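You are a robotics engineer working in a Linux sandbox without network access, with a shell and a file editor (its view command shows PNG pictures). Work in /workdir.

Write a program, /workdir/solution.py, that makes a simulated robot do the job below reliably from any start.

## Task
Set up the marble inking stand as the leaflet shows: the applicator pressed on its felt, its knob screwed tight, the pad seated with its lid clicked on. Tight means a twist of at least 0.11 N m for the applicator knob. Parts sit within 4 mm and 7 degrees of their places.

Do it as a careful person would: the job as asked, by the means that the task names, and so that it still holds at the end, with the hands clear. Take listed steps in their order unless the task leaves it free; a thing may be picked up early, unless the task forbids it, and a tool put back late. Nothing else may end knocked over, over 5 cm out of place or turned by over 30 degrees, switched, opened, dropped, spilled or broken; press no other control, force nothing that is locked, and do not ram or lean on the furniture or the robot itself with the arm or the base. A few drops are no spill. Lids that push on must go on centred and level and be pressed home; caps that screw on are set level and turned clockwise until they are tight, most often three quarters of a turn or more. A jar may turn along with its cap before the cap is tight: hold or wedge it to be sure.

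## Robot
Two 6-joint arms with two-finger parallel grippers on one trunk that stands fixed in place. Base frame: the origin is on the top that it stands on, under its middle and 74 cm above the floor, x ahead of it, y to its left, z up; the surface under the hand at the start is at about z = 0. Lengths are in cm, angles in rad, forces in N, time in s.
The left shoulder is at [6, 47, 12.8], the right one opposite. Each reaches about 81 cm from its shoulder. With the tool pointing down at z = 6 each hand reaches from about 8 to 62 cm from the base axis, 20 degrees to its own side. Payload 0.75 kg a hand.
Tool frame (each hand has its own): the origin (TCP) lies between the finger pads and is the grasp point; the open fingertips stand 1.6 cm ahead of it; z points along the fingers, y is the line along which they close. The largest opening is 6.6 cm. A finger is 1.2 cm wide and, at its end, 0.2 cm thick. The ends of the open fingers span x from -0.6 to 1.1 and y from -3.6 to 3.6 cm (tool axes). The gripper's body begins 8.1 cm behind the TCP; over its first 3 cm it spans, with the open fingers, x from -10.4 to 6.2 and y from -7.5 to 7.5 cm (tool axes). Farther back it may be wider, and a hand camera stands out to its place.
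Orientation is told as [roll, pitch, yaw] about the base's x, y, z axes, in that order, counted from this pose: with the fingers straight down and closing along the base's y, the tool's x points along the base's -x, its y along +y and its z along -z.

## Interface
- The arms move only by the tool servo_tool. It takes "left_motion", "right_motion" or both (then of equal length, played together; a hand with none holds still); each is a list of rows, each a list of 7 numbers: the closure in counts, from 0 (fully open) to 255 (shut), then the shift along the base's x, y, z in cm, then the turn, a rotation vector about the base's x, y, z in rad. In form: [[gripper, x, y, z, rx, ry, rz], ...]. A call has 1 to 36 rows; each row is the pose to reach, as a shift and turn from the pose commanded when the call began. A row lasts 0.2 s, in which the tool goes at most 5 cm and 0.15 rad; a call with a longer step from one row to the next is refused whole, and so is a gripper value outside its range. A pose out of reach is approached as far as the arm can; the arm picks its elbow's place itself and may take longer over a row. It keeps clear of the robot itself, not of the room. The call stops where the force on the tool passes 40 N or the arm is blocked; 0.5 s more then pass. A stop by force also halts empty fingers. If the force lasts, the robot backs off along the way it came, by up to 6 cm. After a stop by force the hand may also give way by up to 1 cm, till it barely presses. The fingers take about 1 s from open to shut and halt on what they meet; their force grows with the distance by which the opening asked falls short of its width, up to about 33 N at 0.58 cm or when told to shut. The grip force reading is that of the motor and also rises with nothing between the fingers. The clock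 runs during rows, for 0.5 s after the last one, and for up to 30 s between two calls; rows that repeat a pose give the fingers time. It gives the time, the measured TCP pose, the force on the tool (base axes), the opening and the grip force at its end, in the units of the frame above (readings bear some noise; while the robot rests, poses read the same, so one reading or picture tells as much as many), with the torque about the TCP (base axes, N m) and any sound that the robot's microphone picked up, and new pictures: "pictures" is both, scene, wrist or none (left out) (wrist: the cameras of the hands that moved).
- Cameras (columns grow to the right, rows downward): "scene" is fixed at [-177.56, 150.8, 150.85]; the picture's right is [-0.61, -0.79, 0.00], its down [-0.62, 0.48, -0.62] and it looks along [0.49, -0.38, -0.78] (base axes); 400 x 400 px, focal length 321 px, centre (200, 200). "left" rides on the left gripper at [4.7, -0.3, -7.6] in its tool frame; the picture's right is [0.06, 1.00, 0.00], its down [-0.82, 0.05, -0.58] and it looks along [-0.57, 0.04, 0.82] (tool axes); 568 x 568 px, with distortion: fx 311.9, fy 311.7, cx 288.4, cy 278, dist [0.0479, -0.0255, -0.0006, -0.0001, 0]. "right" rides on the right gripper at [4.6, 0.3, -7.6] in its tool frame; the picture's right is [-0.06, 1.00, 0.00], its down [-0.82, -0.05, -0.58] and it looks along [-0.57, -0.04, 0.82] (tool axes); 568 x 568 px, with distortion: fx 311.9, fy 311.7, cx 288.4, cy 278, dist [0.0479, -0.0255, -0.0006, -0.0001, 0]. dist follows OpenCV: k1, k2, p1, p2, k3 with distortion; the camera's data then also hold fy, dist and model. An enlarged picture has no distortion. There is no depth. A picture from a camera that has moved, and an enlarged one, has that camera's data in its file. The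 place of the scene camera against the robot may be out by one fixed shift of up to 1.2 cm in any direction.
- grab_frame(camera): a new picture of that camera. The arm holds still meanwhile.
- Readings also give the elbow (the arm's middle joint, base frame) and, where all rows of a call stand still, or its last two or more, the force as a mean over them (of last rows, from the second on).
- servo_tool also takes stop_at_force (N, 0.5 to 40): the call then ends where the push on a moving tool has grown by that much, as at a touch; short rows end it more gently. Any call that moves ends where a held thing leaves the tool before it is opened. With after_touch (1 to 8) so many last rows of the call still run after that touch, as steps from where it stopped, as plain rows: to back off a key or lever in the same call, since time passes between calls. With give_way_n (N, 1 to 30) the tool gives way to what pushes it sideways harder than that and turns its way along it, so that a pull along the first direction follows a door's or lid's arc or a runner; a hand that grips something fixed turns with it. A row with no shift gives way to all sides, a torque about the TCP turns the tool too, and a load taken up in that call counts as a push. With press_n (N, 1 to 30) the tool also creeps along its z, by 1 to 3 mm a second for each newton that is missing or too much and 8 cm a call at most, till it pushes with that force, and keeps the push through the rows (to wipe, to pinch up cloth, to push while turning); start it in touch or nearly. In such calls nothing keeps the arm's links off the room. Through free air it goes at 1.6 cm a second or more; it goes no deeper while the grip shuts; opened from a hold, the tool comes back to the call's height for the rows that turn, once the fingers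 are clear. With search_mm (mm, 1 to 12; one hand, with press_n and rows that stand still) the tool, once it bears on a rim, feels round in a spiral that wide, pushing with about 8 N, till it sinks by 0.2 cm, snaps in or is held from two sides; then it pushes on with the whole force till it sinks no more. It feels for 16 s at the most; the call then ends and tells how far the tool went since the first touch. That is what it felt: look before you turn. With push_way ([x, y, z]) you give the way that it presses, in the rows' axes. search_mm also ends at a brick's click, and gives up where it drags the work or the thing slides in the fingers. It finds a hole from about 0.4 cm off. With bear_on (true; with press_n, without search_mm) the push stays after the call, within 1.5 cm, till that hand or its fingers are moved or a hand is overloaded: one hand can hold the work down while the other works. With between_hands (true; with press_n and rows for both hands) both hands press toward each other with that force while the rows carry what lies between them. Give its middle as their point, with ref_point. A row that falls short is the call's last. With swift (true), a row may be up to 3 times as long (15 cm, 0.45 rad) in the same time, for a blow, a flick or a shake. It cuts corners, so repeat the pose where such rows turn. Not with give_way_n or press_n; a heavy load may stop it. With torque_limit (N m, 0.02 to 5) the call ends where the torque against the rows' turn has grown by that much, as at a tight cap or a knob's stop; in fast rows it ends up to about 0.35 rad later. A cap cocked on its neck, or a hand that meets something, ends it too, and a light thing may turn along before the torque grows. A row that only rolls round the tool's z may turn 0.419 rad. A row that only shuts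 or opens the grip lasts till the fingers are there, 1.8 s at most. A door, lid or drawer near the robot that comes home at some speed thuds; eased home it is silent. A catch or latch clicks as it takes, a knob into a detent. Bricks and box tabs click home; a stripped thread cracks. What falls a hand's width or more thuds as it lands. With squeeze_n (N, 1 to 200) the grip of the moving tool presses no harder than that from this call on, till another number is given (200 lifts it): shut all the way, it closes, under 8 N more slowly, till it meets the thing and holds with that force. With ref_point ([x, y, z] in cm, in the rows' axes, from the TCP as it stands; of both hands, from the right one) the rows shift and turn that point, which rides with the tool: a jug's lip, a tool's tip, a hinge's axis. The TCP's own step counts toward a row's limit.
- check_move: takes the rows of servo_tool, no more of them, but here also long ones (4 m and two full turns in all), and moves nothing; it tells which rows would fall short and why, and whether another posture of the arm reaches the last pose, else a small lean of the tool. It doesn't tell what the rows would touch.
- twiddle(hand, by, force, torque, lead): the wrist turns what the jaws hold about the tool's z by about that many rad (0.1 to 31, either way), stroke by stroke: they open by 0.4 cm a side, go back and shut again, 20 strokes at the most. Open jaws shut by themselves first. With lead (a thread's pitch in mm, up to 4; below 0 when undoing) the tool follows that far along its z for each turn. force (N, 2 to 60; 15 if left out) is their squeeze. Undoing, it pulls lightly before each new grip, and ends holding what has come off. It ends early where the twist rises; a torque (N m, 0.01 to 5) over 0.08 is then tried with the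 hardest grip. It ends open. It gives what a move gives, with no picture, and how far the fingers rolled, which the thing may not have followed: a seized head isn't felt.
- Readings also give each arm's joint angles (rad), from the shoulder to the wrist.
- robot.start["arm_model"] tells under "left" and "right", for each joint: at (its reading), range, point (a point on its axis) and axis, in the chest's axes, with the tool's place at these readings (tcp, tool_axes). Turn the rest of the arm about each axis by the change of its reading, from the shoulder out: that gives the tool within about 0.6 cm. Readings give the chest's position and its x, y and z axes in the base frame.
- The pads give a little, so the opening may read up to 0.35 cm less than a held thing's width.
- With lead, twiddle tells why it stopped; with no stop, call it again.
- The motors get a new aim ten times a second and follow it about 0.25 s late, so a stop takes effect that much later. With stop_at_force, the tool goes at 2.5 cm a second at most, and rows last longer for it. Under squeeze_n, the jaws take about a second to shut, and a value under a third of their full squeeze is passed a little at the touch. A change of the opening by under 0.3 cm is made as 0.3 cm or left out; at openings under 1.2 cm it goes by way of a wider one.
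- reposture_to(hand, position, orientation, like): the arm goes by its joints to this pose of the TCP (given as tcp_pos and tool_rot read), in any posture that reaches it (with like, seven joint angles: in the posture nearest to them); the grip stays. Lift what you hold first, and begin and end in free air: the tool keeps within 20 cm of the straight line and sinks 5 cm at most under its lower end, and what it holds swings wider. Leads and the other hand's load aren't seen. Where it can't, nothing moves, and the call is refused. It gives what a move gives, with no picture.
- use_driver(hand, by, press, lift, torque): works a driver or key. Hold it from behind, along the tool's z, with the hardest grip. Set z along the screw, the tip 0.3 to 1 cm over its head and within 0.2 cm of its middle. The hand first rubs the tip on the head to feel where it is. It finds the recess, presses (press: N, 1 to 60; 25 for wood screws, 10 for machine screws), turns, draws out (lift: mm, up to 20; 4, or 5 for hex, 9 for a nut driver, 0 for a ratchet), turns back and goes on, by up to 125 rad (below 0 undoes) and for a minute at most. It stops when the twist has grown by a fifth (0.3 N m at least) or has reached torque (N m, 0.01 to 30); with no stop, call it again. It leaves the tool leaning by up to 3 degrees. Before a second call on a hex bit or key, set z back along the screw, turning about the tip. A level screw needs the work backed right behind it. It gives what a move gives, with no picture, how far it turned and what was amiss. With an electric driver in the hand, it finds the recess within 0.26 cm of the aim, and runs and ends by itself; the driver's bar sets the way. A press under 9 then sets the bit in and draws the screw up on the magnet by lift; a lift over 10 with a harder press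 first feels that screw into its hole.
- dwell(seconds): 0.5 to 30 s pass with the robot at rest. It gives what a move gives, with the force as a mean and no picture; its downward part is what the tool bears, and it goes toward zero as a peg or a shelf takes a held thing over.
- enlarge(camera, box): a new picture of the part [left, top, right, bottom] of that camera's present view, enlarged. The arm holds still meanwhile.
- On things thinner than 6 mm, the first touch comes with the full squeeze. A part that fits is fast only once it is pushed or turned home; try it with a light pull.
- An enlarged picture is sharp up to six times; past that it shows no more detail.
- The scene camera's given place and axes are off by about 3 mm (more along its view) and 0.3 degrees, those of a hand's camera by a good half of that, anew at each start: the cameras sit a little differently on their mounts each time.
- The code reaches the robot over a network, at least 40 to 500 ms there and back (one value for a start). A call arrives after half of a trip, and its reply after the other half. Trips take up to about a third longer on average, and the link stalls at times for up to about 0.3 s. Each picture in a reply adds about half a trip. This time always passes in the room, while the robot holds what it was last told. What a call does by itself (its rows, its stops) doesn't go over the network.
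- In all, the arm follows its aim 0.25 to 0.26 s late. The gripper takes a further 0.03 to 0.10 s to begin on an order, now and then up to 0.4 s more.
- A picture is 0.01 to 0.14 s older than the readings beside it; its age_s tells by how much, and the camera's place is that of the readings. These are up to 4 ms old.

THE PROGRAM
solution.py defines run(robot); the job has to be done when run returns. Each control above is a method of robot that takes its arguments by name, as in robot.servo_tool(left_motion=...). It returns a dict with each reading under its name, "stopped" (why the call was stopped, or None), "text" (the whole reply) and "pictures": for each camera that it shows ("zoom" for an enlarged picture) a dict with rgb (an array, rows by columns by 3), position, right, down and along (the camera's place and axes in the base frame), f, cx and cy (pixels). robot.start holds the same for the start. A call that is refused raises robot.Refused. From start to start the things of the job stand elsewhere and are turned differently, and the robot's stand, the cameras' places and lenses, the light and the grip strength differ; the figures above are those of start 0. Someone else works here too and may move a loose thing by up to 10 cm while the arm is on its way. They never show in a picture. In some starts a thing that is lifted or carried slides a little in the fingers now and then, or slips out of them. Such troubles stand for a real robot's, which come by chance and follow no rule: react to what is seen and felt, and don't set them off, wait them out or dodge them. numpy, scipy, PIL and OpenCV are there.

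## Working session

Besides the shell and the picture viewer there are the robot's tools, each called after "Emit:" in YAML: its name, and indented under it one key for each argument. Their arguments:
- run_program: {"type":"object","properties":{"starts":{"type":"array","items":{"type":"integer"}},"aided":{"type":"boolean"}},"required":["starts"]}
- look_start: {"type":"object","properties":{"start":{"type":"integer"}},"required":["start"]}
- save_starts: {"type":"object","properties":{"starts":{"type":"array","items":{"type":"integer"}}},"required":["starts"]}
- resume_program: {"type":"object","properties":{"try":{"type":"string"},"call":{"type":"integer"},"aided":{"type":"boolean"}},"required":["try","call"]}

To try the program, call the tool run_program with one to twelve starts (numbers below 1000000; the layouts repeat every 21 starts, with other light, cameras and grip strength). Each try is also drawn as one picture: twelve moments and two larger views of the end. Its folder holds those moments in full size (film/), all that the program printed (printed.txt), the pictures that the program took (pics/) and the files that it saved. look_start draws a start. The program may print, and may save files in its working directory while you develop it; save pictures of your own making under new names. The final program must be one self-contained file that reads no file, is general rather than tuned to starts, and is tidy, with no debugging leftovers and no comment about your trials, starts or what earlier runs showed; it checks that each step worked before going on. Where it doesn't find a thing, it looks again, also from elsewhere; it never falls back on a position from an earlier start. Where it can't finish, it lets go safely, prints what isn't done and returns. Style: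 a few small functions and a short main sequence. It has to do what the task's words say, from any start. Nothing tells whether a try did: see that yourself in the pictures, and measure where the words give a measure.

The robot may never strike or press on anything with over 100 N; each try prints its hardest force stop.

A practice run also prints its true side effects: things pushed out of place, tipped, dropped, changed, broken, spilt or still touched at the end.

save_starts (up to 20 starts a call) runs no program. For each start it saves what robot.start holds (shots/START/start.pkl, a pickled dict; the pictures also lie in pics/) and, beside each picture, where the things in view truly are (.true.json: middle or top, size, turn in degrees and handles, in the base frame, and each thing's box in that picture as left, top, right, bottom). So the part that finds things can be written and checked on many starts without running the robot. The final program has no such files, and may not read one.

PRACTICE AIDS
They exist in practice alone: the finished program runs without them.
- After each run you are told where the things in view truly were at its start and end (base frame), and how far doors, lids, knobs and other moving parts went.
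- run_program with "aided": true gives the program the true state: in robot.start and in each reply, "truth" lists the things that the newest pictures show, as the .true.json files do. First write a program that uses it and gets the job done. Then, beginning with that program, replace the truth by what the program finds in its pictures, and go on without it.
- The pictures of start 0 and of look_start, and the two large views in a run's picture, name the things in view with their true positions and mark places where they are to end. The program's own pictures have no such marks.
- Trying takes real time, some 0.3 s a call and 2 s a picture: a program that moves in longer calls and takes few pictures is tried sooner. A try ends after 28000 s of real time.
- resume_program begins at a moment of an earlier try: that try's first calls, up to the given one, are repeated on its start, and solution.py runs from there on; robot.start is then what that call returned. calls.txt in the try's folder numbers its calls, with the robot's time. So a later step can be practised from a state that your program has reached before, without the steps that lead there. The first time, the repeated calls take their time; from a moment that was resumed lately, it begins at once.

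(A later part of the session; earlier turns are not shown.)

```bash
cd /workdir; cat src/40_arm.py
```

```text
# ---------------------------------------------------------------- the arms

LEFT, RIGHT = 1, -1
UPPER_ARM, FOREARM, WRIST, CRANK, STRETCH = 30.59, 30.0, 20.0, 0.1974, 59.8
JOINT_RANGE = np.array([[-3.05, -1.815, 0.035, -3.05, 0.15, -3.05], [3.05, 1.22, 3.107, 3.05, 2.2, 3.05]])

# Balls (x, y, z, radius in the tool frame) that cover the hand and its open fingers.
HAND_BODY = np.array([[-8, 0, -12.5, 3.2], [4.7, 0, -7.8, 1.9], [0, 6, -9.5, 2.2], [0, -6, -9.5, 2.2],
                      [0, 0, -15, 4.5], [0, 0, -22, 4.5]])
FINGERS = np.array([[x, side * y, z, radius] for side in (-1, 1)
                    for x, y, z, radius in [(0.4, 2.6, 0.3, 0.8), (0.2, 3.3, -1.8, 1.5), (0, 3.9, -4.5, 2.3)]])
HAND = np.vstack([HAND_BODY, FINGERS])
FINGERTIP, WIDEST = shift(0.42, 0, 1.58), 6.6
CLEAR_HEIGHT, SWOOP, TOUCH = 13.5, 4.5, 5


def shoulder(side):
    return np.array([6.0, 47.0 * side, 12.8])


def tool_pose(side, joints):
    """Forward kinematics; joints are swing, shoulder, elbow, and the wrist's roll, bend and roll."""
    swing, lift, elbow, roll, bend, spin = joints
    return (shift(*shoulder(side)) @ turn(z=swing) @ turn(y=lift + CRANK) @ shift(z=UPPER_ARM) @ turn(y=elbow - CRANK)
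            @ shift(z=FOREARM) @ turn(z=roll) @ turn(y=bend) @ turn(z=spin) @ shift(z=WRIST))


def joints_for(side, pose):
    x, y, z = place(pose, [0, 0, -WRIST]) - shoulder(side)
    span = np.clip(math.hypot(x, y, z), 5, STRETCH)
    slope, swing = math.atan2(math.hypot(x, y), z), math.atan2(y, x)
    upper = slope - math.acos((UPPER_ARM ** 2 + span ** 2 - FOREARM ** 2) / (2 * UPPER_ARM * span))
    fore = slope + math.acos((FOREARM ** 2 + span ** 2 - UPPER_ARM ** 2) / (2 * FOREARM * span))
    wrist = Rotation.from_matrix(between(turn(z=swing) @ turn(y=fore), pose)[:3, :3]).as_euler("ZYZ")
    return np.array([swing, upper - CRANK, fore - upper + CRANK, *wrist])


def within_reach(side, pose):
    return tool_pose(side, np.clip(joints_for(side, pose), *JOINT_RANGE))


def clearance(side, pose):
    """Room to spare in cm from the joints' ends, the table, the robot's trunk and shoulder, and the room's sides."""
    joints = joints_for(side, pose)
    centres, radii = place(pose, HAND[:, :3]), HAND[:, 3]
    elbow_y = shoulder(side)[1] + UPPER_ARM * math.sin(joints[1] + CRANK) * math.sin(joints[0])
    spare = [15 * min((joints - JOINT_RANGE[0]).min(), (JOINT_RANGE[1] - joints).min()), 6 * (joints[4] - 0.15),
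             STRETCH + 0.7 - np.linalg.norm(place(pose, [0, 0, -WRIST]) - shoulder(side)),
             56 - abs(elbow_y), (centres[:, 2] - radii)[:len(HAND_BODY)].min() - 0.7]
    for x, y, top, radius in [(0, 0, 9, 5), (0, 0, 200, 3), (6, 47 * side, 8.3, 11.7), (6, 47 * side, 24, 5.5)]:
        sideways, above = np.hypot(centres[:, 0] - x, centres[:, 1] - y) - radius, centres[:, 2] - top
        outside = np.hypot(np.maximum(sideways, 0), np.maximum(above, 0))
        spare.append((outside + np.minimum(np.maximum(sideways, above), 0) - radii).min())
    return min(spare)


def gap_to(shape, pose, tool):
    """Distance from the hand and its fingers to the box round a thing."""
    centres, points = place(between(pose, tool), HAND[:, :3]), shape.points
    return (np.linalg.norm(centres - np.clip(centres, points.min(axis=0), points.max(axis=0)), axis=1) - HAND[:, 3]).min()


def joint_path(side, start, end):
    a, b = joints_for(side, start), joints_for(side, end)
    count = math.ceil(max(np.abs(b - a).sum() / 0.13, np.abs(b - a)[:3].sum() / 0.07, 1))
    return [tool_pose(side, joints) for joints in np.linspace(a, b, count + 1)[1:]]


def straight_path(start, end, step):
    move = end[:3, 3] - start[:3, 3]
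    twist = as_step(between(start, end))[3:]
    count = math.ceil(max(np.linalg.norm(move) / step, np.linalg.norm(twist) / 0.12, 1))
    return [shift(*move * part) @ start @ turn(*twist * part) for part in np.linspace(0, 1, count + 1)[1:]]


class Trouble(Exception):
    """A step went wrong and has to be tried again."""


class Lost(Trouble):
    """A thing is not where it was last seen."""


class Hand:
    """One arm with its gripper and camera. Its poses are those that the arm reads, good only near each other."""

    def __init__(self, robot, side):
        self.robot, self.side, self.name = robot, side, "left" if side == LEFT else "right"
        self.reading, self.closure, self.sounds = robot.start, 0, ""
        self.aim, self.rest = self.pose, shift(24, 30 * side, 22) @ DOWN
        self.mount = self.nominal_mount = between(self.pose, camera_pose(robot.start["pictures"][self.name]))
        self.table = self.stand = self.load = self.grasp = self.held = self.pinched = None

    @property
    def pose(self):
        pose = shift(*self.reading[self.name + "_tcp_pos"])
        pose[:3, :3] = Rotation.from_euler("xyz", self.reading[self.name + "_tool_rot"]).as_matrix()
        return pose @ DOWN

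    @property
    def width(self):
        return self.reading[self.name + "_gripper_width"]

    @property
    def push(self):
        return self.reading[self.name + "_wrist_force"][2]

    @property
    def twist(self):
        return -self.pose[:3, 2] @ self.reading[self.name + "_moment"]

    def motion(self, poses):
        return {self.name + "_motion": [[self.closure, *(pose[:3, 3] - self.aim[:3, 3]).round(4).tolist(),
                                         *as_step(pose @ np.linalg.inv(self.aim))[3:].round(5).tolist()] for pose in poses]}

    def reaches(self, pose):
        return "fall short" not in self.robot.check_move(**self.motion([pose]))["text"]

    def follow(self, poses, **options):
        """Command the poses row by row. A stop is trouble, unless it was asked for by a torque limit."""
        for first in range(0, len(poses), 36):
            batch = [within_reach(self.side, pose) for pose in poses[first:first + 36]]
            self.reading = self.robot.servo_tool(**self.motion(batch), pictures="none", **options)
            self.sounds += str(self.reading.get("heard") or "")
            self.aim = self.pose if self.reading["stopped"] or "out of reach" in self.reading["text"] else batch[-1]
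            if self.reading["stopped"] and "torque_limit" in options:
                return
            if self.reading["stopped"]:
                raise Trouble(f"the {self.name} arm was stopped: {self.reading['stopped']}")

    def move(self, *poses, step=1.5):
        self.follow([row for a, b in zip((self.aim, *poses), poses) for row in straight_path(a, b, step)] + [poses[-1]])

    def travel(self, pose, height=CLEAR_HEIGHT):
        """Swing to a pose at a safe height, by way of the rest pose if the direct way is tight."""
        start, end = (shift(z=max(0, height - tool[2, 3])) @ tool for tool in (self.aim, pose))
        rest = joints_for(self.side, self.rest)[:5]
        detour = [start, *(tool_pose(self.side, [*rest, joints_for(self.side, tool)[5]]) for tool in (start, end)), end]
        ways = [[row for a, b in zip(stops, stops[1:]) for row in joint_path(self.side, a, b)]
                for stops in ([start, end], detour)]
        way = max(ways, key=lambda rows: min(1, *(clearance(self.side, row) for row in rows)))
        self.follow(straight_path(self.aim, start, 2) + [shift(z=max(0, height - row[2, 3])) @ row for row in way]
                    + straight_path(end, pose, 2) + [pose])

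    def swoop(self, pose, back=UP):
        """Come to a pose from well back, so that the joints' friction holds them the same way each time.

        Most of what the tool then misses by is taken off later commands, unless it has touched something.
        """
        start = shift(*SWOOP * back) @ pose
        self.follow(straight_path(self.aim, start, 1.5) + [start] + straight_path(start, pose, 0.6) + [pose])
        if self.push < TOUCH:
            self.aim = self.aim @ offset(0.7 * as_step(between(self.aim, self.pose)))

    def ease_off(self):
        """Take back the command until the tool no longer leans on anything."""
        for _ in range(14):
            if self.push > TOUCH - 1:
                self.move(shift(z=0.25) @ self.aim)
                self.aim = self.pose

    def grip(self, width, **options):
        self.closure = round(255 * (1 - min(width / WIDEST, 1)))
        self.follow([self.aim] * 3, **options)

    def pinch(self, width, squeeze=200):
        """Shut the fingers on something of a known width."""
        self.pinched = width
        self.grip(0, squeeze_n=squeeze)
        if not self.holds:
            raise Lost("the fingers missed")

    @property
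    def holds(self):
        return self.closure == 255 and abs(self.width - self.pinched) < 0.55

    def release(self):
        self.ease_off()
        self.load = None
        self.grip(self.width + 1.5, squeeze_n=200)
        self.move(self.aim @ shift(z=-7), step=1.0)
        self.grip(WIDEST)

    def look(self):
        shot = self.robot.grab_frame(camera=self.name)["pictures"][self.name]
        tool = camera_pose(shot) @ np.linalg.inv(self.nominal_mount)
        return Picture(shot, tool, tool @ self.mount, self.width, self.table)

    def calibrate(self):
        """Learn the table's colour, and from the open fingers where the camera really sits."""
        picture = self.look()
        picture.hidden = picture.border
        fingers = Shape("fingers", DARK, (), [finger(self.width, side) for side in (-1, 1)])
        seen = fit(picture, fingers, picture.tool, (0.2, 0.2, 0.2, 0.002, 0.002, 0.002))
        self.mount, self.table = between(seen.pose, picture.camera), picture.table
```

```bash
cd /workdir; cat src/30_vision.py
```

```text
# ---------------------------------------------------------------- seeing

def camera_pose(shot):
    pose = shift(*shot["position"])
    pose[:3, :3] = Rotation.from_matrix(np.array([shot["right"], shot["down"], shot["along"]]).T).as_matrix()
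    return pose


class Picture:
    """An undistorted hand picture, the poses of its tool and camera, and the pixels that the fingers hide."""

    def __init__(self, shot, tool, camera, width, table):
        self.lens = np.array([[shot["f"], 0, shot["cx"]], [0, shot.get("fy", shot["f"]), shot["cy"]], [0, 0, 1]])
        size = shot["rgb"].shape[1::-1]
        maps = cv2.initUndistortRectifyMap(self.lens, np.array(shot.get("dist", [0.0] * 5)), None, self.lens,
                                           size, cv2.CV_32FC1)
        self.rgb = cv2.remap(shot["rgb"], *maps, cv2.INTER_CUBIC, borderMode=cv2.BORDER_REPLICATE)
        self.smooth = cv2.GaussianBlur(self.rgb.astype(np.float32), (0, 0), 0.7) + 20
        self.log = np.log(self.smooth)
        self.tool, self.camera = tool, camera
        self.border = (np.minimum(*maps) < 2) | (maps[0] > size[0] - 3) | (maps[1] > size[1] - 3)
        self.hidden = self.border | self.mask([self.finger_outline(width, side) for side in (-1, 1)], 4)
        warm = self.log[~self.hidden & (self.log[..., 0] - self.log[..., 2] > 0.3)]
        self.table = np.median(warm, axis=0) if table is None else table

    def pixels(self, points):
        seen = (points - self.camera[:3, 3]) @ self.camera[:3, :3] @ self.lens.T
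        return seen[..., :2] / np.maximum(seen[..., 2:], 0.3)

    def finger_outline(self, width, side):
        near, far, outer, inner = self.pixels(place(self.tool, finger(width, side)))
        return np.array([outer, near, far, far + 9 * (inner - far), outer + [side * 900, 900], outer + [side * 900, -20]])

    def mask(self, polygons, margin):
        mask = np.zeros(self.rgb.shape[:2], np.uint8)
        for polygon in polygons:
            cv2.fillPoly(mask, [np.round(polygon).astype(np.int32)], 1)
        return cv2.dilate(mask, np.ones((2 * margin + 1,) * 2, np.uint8)) > 0

    def hull(self, points):
        return cv2.convexHull(self.pixels(points).astype(np.float32))[:, 0]

    def covered(self, things, margin=4):
        return self.mask([self.hull(place(pose, piece)) for shape, pose in things for piece in shape.pieces], margin)


def lookup(image, pixels, outside=0):
    pixels = pixels.astype(np.float32)
    flat = pixels.reshape(len(pixels), -1, 2)
    values = cv2.remap(image, flat[..., 0], flat[..., 1], cv2.INTER_LINEAR, borderValue=(outside,) * 3)
    return values.reshape(pixels.shape[:-1] + image.shape[2:])


def outline(picture, shape, pose):
    """Points (own frame) along a shape's outline and marks, with outward pixel normals and tones."""
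    hulls = [picture.hull(place(pose, piece)) for piece in shape.pieces]
    found = []
    for index, (cloud, tone) in enumerate([(piece, shape.tone) for piece in shape.pieces] + shape.marks):
        pixels = picture.pixels(place(pose, cloud))
        ring = cv2.convexHull(pixels.astype(np.float32), returnPoints=False)[:, 0]
        sides = pixels[np.roll(ring, -1)] - pixels[ring]
        lengths = np.linalg.norm(sides, axis=1)
        ends = np.cumsum(lengths)
        along = np.arange(1, ends[-1], max(2.5, ends[-1] / 110))
        k = np.searchsorted(ends, along)
        back = ((ends[k] - along) / lengths[k])[:, None]
        points = cloud[ring[k]] * back + cloud[np.roll(ring, -1)[k]] * (1 - back)
        normals = sides[k][:, ::-1] * [1, -1] / lengths[k, None]
        keep = np.ones(len(points), bool)
        for other, hull in enumerate(hulls):
            if other != index < len(hulls) or shape.pieces[other][:, 2].max() > cloud[:, 2].max():
                probes = picture.pixels(place(pose, points)) + normals
                keep &= [cv2.pointPolygonTest(hull, tuple(p), False) < 0 for p in probes]
        found.append((points[keep], normals[keep], np.tile(tone, (keep.sum(), 1))))
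    return [np.vstack(column) for column in zip(*found)]


def edge_profiles(picture, pixels, normals, tones, hidden, reach):
    """How sharply the tone falls outward, at each half pixel within reach of the expected edge."""
    steps = np.arange(-reach - 1, reach + 1.1, 0.5)
    lines = pixels[:, None] + steps[:, None] * normals[:, None]
    beside = normals[:, None, ::-1] * [1, -1]
    level = sum(lookup(picture.smooth, lines + k * beside, outside=20) for k in (-2, -1, 0, 1, 2))
    fall = (level[:, :-4] - level[:, 4:]) / maximum_filter1d(level, 17, axis=1)[:, 2:-2] @ tones[:, :, None]
    blind = lookup(hidden, lines, outside=1) > 0
    return np.maximum(fall[..., 0], 0) * ~(blind[:, :-4] | blind[:, 4:]), ~blind[:, 2:-2]


def search(profiles, slopes, centre, spread):
    """The pose step, drawn about centre, that puts the outline on the strongest edges."""
    random = np.random.default_rng(0)
    rows, middle = np.arange(len(profiles)), profiles.shape[1] // 2
    profiles = profiles / (profiles.max(axis=1, keepdims=True) + 0.08)
    mean, scatter = np.zeros(6), np.diag(spread ** 2)
    for blur in middle / 14 * 0.68 ** np.arange(7):
        soft = cv2.dilate(profiles, np.ones((1, 2 * round(blur) + 1), np.uint8))
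        soft = np.pad(cv2.GaussianBlur(soft, (0, 0), blur + 0.5, sigmaY=0.01), ((0, 0), (1, 1)))
        steps = random.multivariate_normal(mean, scatter, 1500)
        columns = np.clip(np.round(2 * steps @ slopes.T).astype(int) + middle + 1, 0, 2 * middle + 2)
        score = soft[rows, columns].mean(axis=1) - 0.004 * (((steps - centre) / spread) ** 2).sum(axis=1)
        best = steps[np.argsort(score)[-40:]]
        mean, scatter = best.mean(axis=0), 1.5 * np.cov(best.T)
    return best[-1]


def nearest_edges(profiles):
    """Distance to each profile's main peak, favouring near ones, and that peak's height."""
    steps = (np.arange(profiles.shape[1]) - profiles.shape[1] // 2) / 2
    k = 1 + np.argmax((profiles * np.exp(-0.5 * (steps / (0.8 * steps[-1])) ** 2))[:, 1:-1], axis=1)
    low, top, high = (profiles[np.arange(len(k)), k + d] for d in (-1, 0, 1))
    return steps[k] + np.clip(0.25 * (low - high) / np.minimum(low - 2 * top + high, -1e-6), -1, 1), top


@dataclass
class Fit:
    pose: np.ndarray
    support: float = 0.0
    shown: float = 0.0


def fit(picture, shape, guess, spread, behind=()):
    """Fit a shape's pose to the picture's edges; spread is the guess's uncertainty in the shape's own axes."""
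    spread = np.array(spread, float)
    hidden = (picture.hidden | picture.covered(behind)).astype(np.float32)
    pose = guess
    for wide, reach in ((1, 40), (0.4, 14), (0, 4), (0, 3), (0, 3), (0, 3)):
        points, normals, tones = outline(picture, shape, pose)
        pixels = picture.pixels(place(pose, points))
        slopes = np.stack([((picture.pixels(place(pose @ offset(1e-4 * axis), points)) - pixels) * normals).sum(axis=1)
                           for axis in np.eye(6)], axis=1) / 1e-4
        pull = as_step(between(pose, guess))
        if wide:
            reach = int(np.clip(3 * wide * np.linalg.norm(slopes * spread, axis=1).mean(), 5, reach))
        profiles, clear = edge_profiles(picture, pixels, normals, tones, hidden, reach)
        shown = clear[:, 2 * reach - 3:2 * reach + 4].all(axis=1)
        if shown.sum() < 15:
            return Fit(guess)
        if wide:
            pose = pose @ offset(search(profiles[shown], slopes[shown], pull, spread))
            continue
        misses, heights = nearest_edges(profiles)
        step = np.zeros(6)
        for _ in range(5):
            weights = shown * np.minimum(heights / 0.1, 1) ** 2 / (1 + ((misses - slopes @ step) / 0.7) ** 2) ** 2
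            step = np.linalg.solve(slopes.T * weights @ slopes + np.diag(spread ** -2),
                                   slopes.T @ (weights * misses) + pull / spread ** 2)
        pose = pose @ offset(step)
    return Fit(pose, ((np.abs(misses) < 1.2) & (heights > 0.05))[shown].mean(), shown.mean())


CELL, TURNS = 0.35, 36


def plan_edges(shape):
    """Points on the rectangles that a shape shows from above: x, y, outward direction (in steps) and tone."""
    rectangles = [(shape.size[0] + 0.2, shape.size[1] + 0.2, 0, shape.tone)]
    rectangles += [(*np.ptp(cloud, axis=0)[:2], cloud[:, 0].mean(), tone) for cloud, tone in shape.marks
                   if tone not in (STEEL, shape.tone)]
    for length, width, x, tone in rectangles:
        for quarter, (out, across) in enumerate([(length, width), (width, length)] * 2):
            for along in np.linspace(-0.4, 0.4, max(3, round(across / 1.1))):
                point = complex(out / 2, along * across) * 1j ** quarter + x
                yield point, quarter * TURNS // 4, tone


def spot(picture, shape, grid, allowed):
    """Score and flat pose of the best match of a shape's rectangles on a level grid of points."""
    pixels = picture.pixels(grid)
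    view = lookup(cv2.GaussianBlur(picture.log, (0, 0), 0.6), pixels) - picture.table
    blind = cv2.dilate(lookup(picture.hidden.astype(np.float32), pixels, 1), np.ones((5, 5), np.uint8)) > 0
    edges, margin = list(plan_edges(shape)), 32
    directions = np.exp(2j * np.pi * np.arange(TURNS) / TURNS)
    falls = {}
    for tone in {tone for _, _, tone in edges}:
        level = view @ np.float32(tone)
        dx, dy = np.gradient(cv2.GaussianBlur(np.maximum(level, 0) if tone == shape.tone else level, (0, 0), 1))
        steep = np.hypot(dx, dy) + 1e-6
        for k, way in enumerate(directions):
            fall = np.maximum(-(dx * way.real + dy * way.imag) / steep, 0) ** 3 * steep / (steep + 0.025) * ~blind
            fall = cv2.dilate(fall.astype(np.float32), np.ones((3, 3), np.uint8))
            falls[tone, k] = np.pad(np.where(blind, 0.3, fall), margin)
    scores = np.zeros((TURNS, *blind.shape), np.float32)
    for (k, way), (point, outward, tone) in product(enumerate(directions), edges):
        i, j = margin + round((point * way).real / CELL), margin + round((point * way).imag / CELL)
        scores[k] += falls[tone, (k + outward) % TURNS][i:i + blind.shape[0], j:j + blind.shape[1]] / len(edges)
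    scores = gaussian_filter(scores, (0.7, 1, 1), mode="wrap") * allowed
    k, i, j = np.unravel_index(scores.argmax(), scores.shape)
    return float(scores[k, i, j]), shift(*grid[i, j]) @ turn(z=2 * math.pi * k / TURNS)


def level_grid(middle, reach):
    xs, ys = (np.arange(m - r, m + r, CELL) for m, r in zip(middle, reach))
    return np.stack(np.meshgrid(xs, ys, [middle[2]], indexing="ij"), axis=-1)[:, :, 0]


def fills(picture, shape, pose):
    """Whether the inside of a part's fitted outline has the tone that it should."""
    core, tone = shape.marks[0] if shape is LID else (np.vstack(shape.pieces), shape.tone)
    inside = picture.mask([picture.hull(place(pose, (core + core.mean(axis=0)) / 2))], 0) & ~picture.hidden
    return inside.any() and np.median((picture.log[inside] - picture.table) @ tone) > 0.05


def find(picture, shape, near, reach, avoid=()):
    """Fits of a shape within reach of a point, away from the points to avoid; steep poses are tried last."""
    loose = (0.5, 0.5, 1.0, 0.2, 0.2, 0.1)
    spread = (0.5, 0.5, 1.0, 0.07, 0.07, 0.1) if shape in (STAND, FELT) else loose
    starts = [np.eye(4), HALF_TURN] if shape in (STAND, LID) else [np.eye(4)]
    if shape is KNOB:
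        spread = (1.0, 0.5, 0.5, 0.15, 0.15, 1e-3)
        starts = [ON_ITS_SIDE, HALF_TURN @ ON_ITS_SIDE, np.eye(4)]
    flats = []
    for height in (0.3, 1.8, 3.3):
        grid = level_grid((*near[:2], height), (reach + shape.size[0] / 2 + 1,) * 2)
        allowed = np.linalg.norm(grid[..., :2] - near[:2], axis=-1) < reach
        for point in avoid:
            allowed &= np.linalg.norm(grid[..., :2] - point[:2], axis=-1) > 3.5
        score, flat = spot(picture, shape, grid, allowed)
        top = shape.size[2] * (1 if shape in (STAND, LID) else 0.5)
        flats += [flat @ shift(z=-top) @ start for start in starts if score > 0.4]
    fits = [fit(picture, shape, flat, spread) for flat in flats]
    if shape not in (STAND, KNOB) and best_fit(fits).support < 0.8:
        fits += [fit(picture, shape, flat @ turn(*tilt), loose) for flat in flats
                 for tilt in ((0.6, 0), (-0.6, 0), (0, 0.35), (0, -0.35))]
    return fits


def best_fit(fits):
    return max(fits, key=lambda seen: seen.support * seen.shown, default=Fit(np.eye(4)))


def refit(picture, shape, guess, spread, behind=()):
    """Fit about a guess; if that is poor, also about guesses moved across the view."""
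    fits = [fit(picture, shape, guess, spread, behind)]
    if fits[0].support < 0.75:
        steps = [picture.camera[:3, :2] @ step for step in product((-1.5, 0, 1.5), repeat=2) if any(step)]
        fits += [fit(picture, shape, shift(*step) @ guess, np.maximum(spread, (0.5, 0.5, 0.5, 0, 0, 0)), behind)
                 for step in steps]
    return best_fit(fits)
```

```bash
cd /workdir; cat src/50_find.py src/60_handle.py
```

```text
# ---------------------------------------------------------------- finding things

SURVEY_VIEWS, SURVEY_HEIGHT = [(27, 25), (10, 25)], 32


class Bench:
    """The two hands, where each thing was last seen, and the parts that sit on the stand (in its frame)."""

    def __init__(self, robot):
        self.hands = [Hand(robot, LEFT), Hand(robot, RIGHT)]
        self.known, self.seated, self.view = {}, {}, None
        self.troubles, self.random = 0, np.random.default_rng(0)

    def on_stand(self, stand):
        return [(shape, stand @ pose) for shape, pose in self.seated.items() if shape is not FELT]

    def rank(self, options, merit):
        """The options, best first; after trouble near-best ones get a turn too, so that a retry differs."""
        return sorted(options, key=lambda option: -merit(option) - 0.3 * min(self.troubles, 3) * self.random.random())


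def survey(bench):
    """Look over the whole table with both hands and note roughly where the loose things lie."""
    pictures = []
    for hand in bench.hands:
        for x, y in SURVEY_VIEWS + min(bench.troubles, 1) * bench.random.uniform(-4, 3, (2, 2)):
            hand.travel(shift(x, y * hand.side, SURVEY_HEIGHT) @ turn(y=0.2) @ DOWN)
            if hand.table is None:
                hand.calibrate()
            pictures.append(hand.look())
        hand.travel(hand.rest)
    grid = level_grid((12, 0, 1.7), (28, 52))
    allowed = (np.hypot(grid[..., 0], grid[..., 1]) > 8) & (np.hypot(grid[..., 0] - 6, abs(grid[..., 1]) - 47) > 10.5)
    for shape in (STAND, LID, PAD, BLOCK, FELT, KNOB):
        if shape not in bench.seated:
            score, flat = max((spot(picture, shape, grid, allowed) for picture in pictures), key=lambda found: found[0])
            bench.known[shape] = shift(z=-1.5) @ flat
            allowed &= (abs(place(np.linalg.inv(flat), grid)[..., :2]) > np.array(shape.size[:2]) / 2 + 1.2).any(axis=-1)


def reach_ahead(tool):
    """How far the hand comes toward the foot of the leaflet, which leans away from the robot."""
    return (place(tool, HAND_BODY[:, :3]) @ [1, 0, -0.4] + HAND_BODY[:, 3]).max()


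def comfort(hand, *tools):
    """How well tool poses suit the arm: room to spare first, then a hand that stays near and little wrist roll."""
    room = min(clearance(hand.side, tool) for tool in tools)
    ahead = max(reach_ahead(tool) for tool in tools)
    return 2 * min(room, 2) - 0.5 * max(0, ahead - 28) - 0.1 * abs(joints_for(hand.side, tools[0])[5])


def suitability(bench, hand, tool):
    """Comfort at a working pose and on the way in, less a penalty for crowding the stand and the parts on it."""
    way = [tool, tool @ shift(z=-3.5), tool @ shift(z=-7)]
    gaps = [gap_to(shape, pose, near) - 0.7 for shape, pose in bench.on_stand(hand.stand) for near in way]
    return comfort(hand, *way) + 5 * min(0, gap_to(STAND, hand.stand, tool), *gaps)


def middle(shape, pose):
    return place(pose, [0, 0, KNOB_MIDDLE if shape is KNOB else 0])


def doubt(shape, cm):
    """The spread of a pose that is known to about so many cm."""
    return np.array([1, 1, 1, 0.2, 0.2, 1e-3 if shape is KNOB else 0.15]) * cm


def look_over(bench, hand, point, headings, height):
    views = [shift(*point[:2], 1) @ turn(z=angle) @ turn(roll, pitch) @ DOWN @ shift(1.5, 0, -height)
             for angle, pitch, roll in product(headings, (0, 0.3, -0.3), (0, 0.3, -0.3))]
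    hand.travel(bench.rank(views, lambda view: comfort(hand, view) - 3 * lean(view @ DOWN))[0])
    return hand.look()


def study_stand(bench, hand):
    """Find the stand from right above it, as this hand reads it."""
    pose = bench.known[STAND]
    for _ in range(3):
        picture = bench.view = look_over(bench, hand, pose[:3, 3], heading(pose) + np.array([0.5, -0.5]) * math.pi, 14)
        found = best_fit(find(picture, STAND, pose[:3, 3], 12)).pose
        guesses = [guess for guess in (pose, found, found @ HALF_TURN) if guess[:3, 0] @ pose[:3, 0] > 0 or not bench.seated]
        seen = best_fit(fit(picture, STAND, guess, (0.5, 0.5, 0.5, 0.05, 0.05, 0.05), bench.on_stand(guess))
                        for guess in guesses)
        if seen.support < 0.7:
            break
        pose = hand.stand = bench.known[STAND] = seen.pose
        if np.linalg.norm(between(picture.tool, pose)[:2, 3] - [-1.5, 0]) < 3:
            return
    raise Lost("the stand is not to be seen")


def track_stand(bench, hand, picture, cm=0.3, also_behind=()):
    """Renew the stand's pose from a picture that shows part of it."""
    behind = bench.on_stand(hand.stand) + list(also_behind)
    seen = refit(picture, STAND, hand.stand, np.array([1, 1, 1, 0.04, 0.04, 0.06]) * cm, behind)
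    if seen.support < 0.6:
        raise Trouble("the stand is not where it was")
    hand.stand = bench.known[STAND] = seen.pose


def over_stand(hand, shape, pose):
    return (abs(middle(shape, between(hand.stand, pose))[:2]) < np.array(STAND.size[:2]) / 2 - 1).all()


def plausible(hand, picture, shape, pose):
    """Whether a fitted part has its own tone and does not sink into the stand or the table."""
    floor = POCKET_FLOOR - 0.7 if over_stand(hand, shape, pose) and shape.tone != WOOD else -3
    return place(between(hand.stand, pose), shape.points)[:, 2].min() > floor and fills(picture, shape, pose)


def locate(bench, hand, shape):
    """Find a part from right above it: where it was last seen, round about there, or else on the stand."""
    pose, elsewhere = bench.known[shape], [hand.stand]
    pockets = place(hand.stand, [[SMALL_POCKET, 0, 0], [LARGE_POCKET, 0, 0]])
    for _ in range(5):
        point, seen = middle(shape, pose), Fit(pose)
        headings = np.arange(8) * math.pi / 4 if shape is KNOB else heading(pose) + np.array([0, math.pi])
        picture = look_over(bench, hand, point, headings, 12)
        for reach, avoid in ((4, ()), (13, pockets), (13, ())):
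            if seen.support < 0.75:
                fits = find(picture, shape, point, reach, avoid)
                seen = best_fit([seen] + [found for found in fits if plausible(hand, picture, shape, found.pose)])
        if seen.support > 0.55:
            pose = bench.known[shape] = seen.pose
            if seen.shown > 0.85 and np.linalg.norm((middle(shape, pose) - point)[:2]) < 2.5:
                return pose
        elif elsewhere:
            pose = elsewhere.pop()
        else:
            break
    raise Lost(f"the {shape.name} is not to be found")


# ---------------------------------------------------------------- taking

@dataclass
class Handling:
    """How a part is held and put in; lengths in cm."""
    seat: np.ndarray    # its place in the stand's frame
    tips: float         # height of the fingertips over its underside
    rim: float          # height over the seat at which it can first catch on something
    play: float         # how closely it has to be lined up
    asides: list        # steps (tool axes) that show it against a plain background over its seat
    squeeze: float = 200
    press: tuple = ()


HANDLING = {
    FELT: Handling(shift(SMALL_POCKET, 0, POCKET_FLOOR), -0.1, 0.65, 0.08, [], squeeze=10),
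    BLOCK: Handling(shift(SMALL_POCKET, 0, POCKET_FLOOR + 0.3), 0.8, 0.4, 0.055, [(0.8, 0)], press=(30, 30)),
    KNOB: Handling(shift(SMALL_POCKET, 0, POCKET_FLOOR + 0.3 + BLOCK_TOP), 1.65, 0.3, 0.06, [(0, 5), (0, -5)]),
    PAD: Handling(shift(LARGE_POCKET, 0, POCKET_FLOOR), 0.85, 0.65, 0.055, [(1.0, 0)]),
    LID: Handling(shift(LARGE_POCKET, 0, POCKET_FLOOR + PAD_SHOULDER), 0.45, 0.65, 0.06, [(1.2, 0)], press=(18, 28)),
}


def flat_grasps(shape):
    """Tool poses in a flat part's frame. The felt may also be taken near an end, or by its ends."""
    spots = [(0, -0.4)] + (shape is FELT) * [(0, 1.8), (0, -1.8), (0.5, 0), (0.5, 1), (0.5, -1)]
    return [turn(z=(across + flip) * math.pi) @ shift(along, 0, HANDLING[shape].tips) @ turn(y=pitch) @ DOWN
            @ np.linalg.inv(FINGERTIP)
            for (across, along), flip, pitch in product(spots, (0, 1), (0, 0.15, -0.15, 0.3, -0.3, 0.45, -0.45))]


def width_of(shape, grasp):
    return np.ptp(shape.points @ grasp[:3, 1])


def grasp_merit(bench, hand, shape, pose, grasp):
    """A good grasp suits the arm, is upright and central, and keeps both fingertips high."""
    tool, width = pose @ grasp, width_of(shape, grasp)
    tips = place(tool @ FINGERTIP, [[0, side * (width / 2 + 0.6), 0] for side in (-1, 1)])
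    return (suitability(bench, hand, tool) + 0.5 * min(0, clearance(hand.side, tool @ shift(z=-7 - SWOOP)))
            - 3 * lean(tool @ DOWN) + 4 * tips[:, 2].min() - 0.4 * (width + np.linalg.norm((grasp @ FINGERTIP)[:2, 3])))


def seize(bench, hand, shape, pose, grasps, later_merit=lambda grasp: 0):
    """Close in on a part while watching it, and grip it."""
    for grasp in bench.rank(grasps, lambda option: grasp_merit(bench, hand, shape, pose, option) + later_merit(option))[:6]:
        hand.travel(pose @ grasp @ shift(z=-7 - SWOOP))
        if hand.reaches(pose @ grasp):
            break
    for back, cm in ((7, 0.7), (3.5, 0.4), (0.7, 0.2), (0.7, 0.2), (0.7, 0.2)):
        if back == 3.5:
            hand.grip(width_of(shape, grasp) + 2)
        hand.swoop(pose @ grasp @ shift(z=-back), -(pose @ grasp)[:3, 2])
        picture = hand.look()
        seen = refit(picture, shape, pose, doubt(shape, cm))
        if seen.support < 0.45 or not fills(picture, shape, seen.pose):
            raise Trouble(f"the {shape.name} has moved")
        pose = bench.known[shape] = seen.pose
        miss = between(pose @ grasp, picture.tool)[:3, 3]
        if back < 1 and abs(miss[:2]).max() < 0.15:
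            break
    hand.move(hand.aim @ shift(z=-miss[2]), step=0.3)
    hand.ease_off()
    hand.pinch(width_of(shape, grasp), HANDLING[shape].squeeze)
    hand.load, hand.grasp, hand.held = shape, grasp, between(hand.pose, pose)


def lift(hand):
    hand.move(shift(z=4) @ hand.aim)
    check_hold(hand, 0.3)


def check_hold(hand, cm):
    """See how the part now sits in the fingers: they keep it centred and square, but it can slide and pitch."""
    shape, picture = hand.load, hand.look()
    guess = picture.tool @ offset(as_step(hand.held @ hand.grasp) * [1, 0, 1, 0, 1, 0]) @ np.linalg.inv(hand.grasp)
    across = abs(hand.grasp[:3, 1])
    freedom = np.r_[1 - 0.8 * across, 0.3 + 0.7 * across]
    seen = fit(picture, shape, guess, doubt(shape, cm) * freedom)
    if seen.support < 0.65:
        seen = best_fit([seen, fit(picture, shape, guess, doubt(shape, 0.8) * freedom)])
    if seen.support < 0.45 or not hand.holds:
        raise Trouble(f"the {shape.name} has slipped in the fingers")
    hand.held = between(picture.tool, seen.pose)


# ---------------------------------------------------------------- placing

HOVER, BOARD_TOP, HEADROOM = 0.25, 0.8, 3.0
DETOURS = [np.zeros(2)] + [far * turn(z=k * math.pi / 4)[:2, 0] for far in (5, 10) for k in range(8)]


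def tool_at(hand, goal):
    """The tool pose that brings the held part to a pose in the stand's frame."""
    return hand.stand @ goal @ np.linalg.inv(hand.held)


def obstacles(bench, hand):
    """Upright cylinders (x, y, top, radius) round the boards and the things on the table."""
    loose = [(shape, shift(z=BOARD_TOP) @ pose) for shape, pose in bench.known.items()
             if shape not in (STAND, hand.load, *bench.seated)]
    clouds = [place(pose, shape.points) for shape, pose in [(STAND, hand.stand), *bench.on_stand(hand.stand), *loose]]
    return np.array([[0, 0, BOARD_TOP, 100]] + [
        [*cloud.mean(axis=0)[:2], cloud[:, 2].max(), np.linalg.norm((cloud - cloud.mean(axis=0))[:, :2], axis=1).max()]
        for cloud in clouds])


def skim(hand, way, things):
    """The way at the least heights at which the hand and its load clear the things, rising in good time."""
    balls = np.vstack([HAND, np.pad(place(hand.held, hand.load.points[::7]), ((0, 0), (0, 1)))])
    centres, spots = np.array([place(tool, balls[:, :3]) for tool in way])[:, :, None], np.array(way)[:, :3, 3]
    near = np.linalg.norm(centres[..., :2] - things[:, :2], axis=-1) < balls[:, 3:] + things[:, 3] + 1.5
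    rises = np.where(near, things[:, 2] + HEADROOM + balls[:, 3:] - centres[..., 2], -np.inf).max(axis=(1, 2))
    heights = (spots[:, 2] + rises - cdist(spots[:, :2], spots[:, :2])).max(axis=1)
    return [shift(z=height - tool[2, 3]) @ tool for height, tool in zip(heights, way)]


def carry(bench, hand, end):
    """Carry the held part low, round other things rather than over them, so that a slip does no harm."""
    direct, things = [hand.aim, *joint_path(hand.side, hand.aim, end)], obstacles(bench, hand)
    bulges = np.sin(np.linspace(0, math.pi, len(direct)))
    ways = [(skim(hand, [shift(*bulge * detour) @ tool for bulge, tool in zip(bulges, direct)], things), detour)
            for detour in DETOURS]
    way, _ = max(ways, key=lambda option: comfort(hand, *option[0][::2]) - np.array(option[0])[:, 2, 3].mean()
                 - 0.08 * np.linalg.norm(option[1]))
    hand.move(*way, end, step=2.5)


def miss_of(bench, hand, goal, cm=0.3):
    """Look at the stand and tell by how much the held part misses a pose in its frame."""
    picture = hand.look()
    track_stand(bench, hand, picture, cm, [(hand.load, picture.tool @ hand.held)])
    return as_step(between(hand.stand @ goal, picture.tool @ hand.held))


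def hover_height(hand):
    """How high over its seat the held part, and the fingertips beside it, are just clear of the rim."""
    tips = place(between(hand.held, FINGERTIP), list(product((-0.5, 0.5), (-2, 2), [0])))
    return HANDLING[hand.load].rim + HOVER - min(0, tips[:, 2].min())


def line_up(bench, hand, seat, slack):
    """Let the held part hover just over its seat; tells whether it is closely enough in line to go in."""
    shape, how = hand.load, HANDLING[hand.load]
    above = shift(z=SWOOP + 1) @ tool_at(hand, seat)
    if how.asides:
        hand.move(above, max((above @ shift(*step) for step in how.asides), key=lambda tool: comfort(hand, tool)))
        check_hold(hand, 0.2)
    for attempt, extra in enumerate((1.5, 0, 0, 0, 0, 0)):
        hover = shift(z=hover_height(hand) + extra) @ seat
        hand.swoop(tool_at(hand, hover), hand.stand[:3, 2])
        miss = miss_of(bench, hand, hover, 0.5 if extra else 0.3)
        sideways = abs(miss[:2]) + (shape is not KNOB) * abs(miss[5]) * np.array(shape.size[1::-1]) / 2
        if not extra and sideways.max() < how.play + slack + 0.005 * attempt and abs(miss[2]) < HOVER:
            return True
    return False


def insert(bench, hand, seat, depth):
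    """Lower the held part into its seat until it stands no higher than depth over it; the felt is let drop."""
    carry(bench, hand, shift(z=SWOOP + 1) @ tool_at(hand, seat))
    slack = 0
    for _ in range(6):
        if not line_up(bench, hand, seat, slack):
            slack += 0.02
        elif hand.load is FELT:
            return
        else:
            hand.move(shift(*-(hover_height(hand) + 0.2) * hand.stand[:3, 2]) @ hand.aim, step=0.4)
            if miss_of(bench, hand, seat)[2] < depth:
                return
    raise Trouble(f"the {hand.load.name} would not go in")


def press(bench, hand, shape):
    """Press a part home: the block with a firm push, the lid until it clicks."""
    for force in HANDLING[shape].press:
        hand.follow([hand.aim] * 25, press_n=force)
        clicked = any(sound in either.sounds for either in bench.hands for sound in ("snap", "click"))
        if clicked if shape is LID else hand.push > 0.9 * force:
            return
    if HANDLING[shape].press:
        raise Trouble(f"the {shape.name} did not go home")


def seats(shape):
    return [HANDLING[shape].seat @ flip for flip in (np.eye(4), HALF_TURN)]


def seat_taken(bench, hand, picture, shape):
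    """The seat in which the picture shows a flat part to sit, or None."""
    cover = [(KNOB, hand.stand @ bench.seated.get(KNOB, HANDLING[KNOB].seat))]
    for seat in seats(shape)[:2 if shape is LID else 1]:
        seen = fit(picture, shape, hand.stand @ seat, doubt(shape, 0.13), cover)
        miss = as_step(between(hand.stand @ seat, seen.pose))
        if (seen.support > 0.6 and np.linalg.norm(miss[:2]) < 0.35 and -0.8 < miss[2] < 0.35
                and np.linalg.norm(miss[3:]) < 0.1 and fills(picture, shape, seen.pose)):
            return seat
    return None


def inspect(bench, hand, shape):
    """See that a flat part sits in its seat now that the hand has let go."""
    picture, seat = hand.look(), HANDLING[shape].seat
    bench.known[shape] = hand.stand @ seat
    track_stand(bench, hand, picture, also_behind=[(shape, hand.stand @ seat)] * (shape is not FELT))
    if seat_taken(bench, hand, picture, shape) is None:
        raise Trouble(f"the {shape.name} does not sit in its place")
    bench.seated[shape] = seat


def fit_flat(bench, hand, shape):
    """Felt, block, pad or lid: take it, put it in with the camera over the stand's near end, press, let go."""

    def seat_merit(seat, grasp):
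        tool = hand.stand @ seat @ grasp
        return suitability(bench, hand, tool) + np.sign(seat[0, 3]) * (seat @ grasp)[0, 0]

    bench.seated.pop(shape, None)
    last_seen_there = bench.troubles and over_stand(hand, shape, bench.known[shape])
    seat = seat_taken(bench, hand, bench.view, shape) if last_seen_there else None
    if seat is None:
        seize(bench, hand, shape, locate(bench, hand, shape), flat_grasps(shape),
              lambda grasp: max(seat_merit(seat, grasp) for seat in seats(shape)))
        lift(hand)
        seat = max(seats(shape), key=lambda option: seat_merit(option, np.linalg.inv(hand.held)))
        insert(bench, hand, seat, 0.7 if shape is LID else 0.25)
    elif shape is not FELT:
        seize(bench, hand, shape, hand.stand @ seat, flat_grasps(shape))
    if hand.load:
        press(bench, hand, shape)
        hand.release()
    inspect(bench, hand, shape)
```

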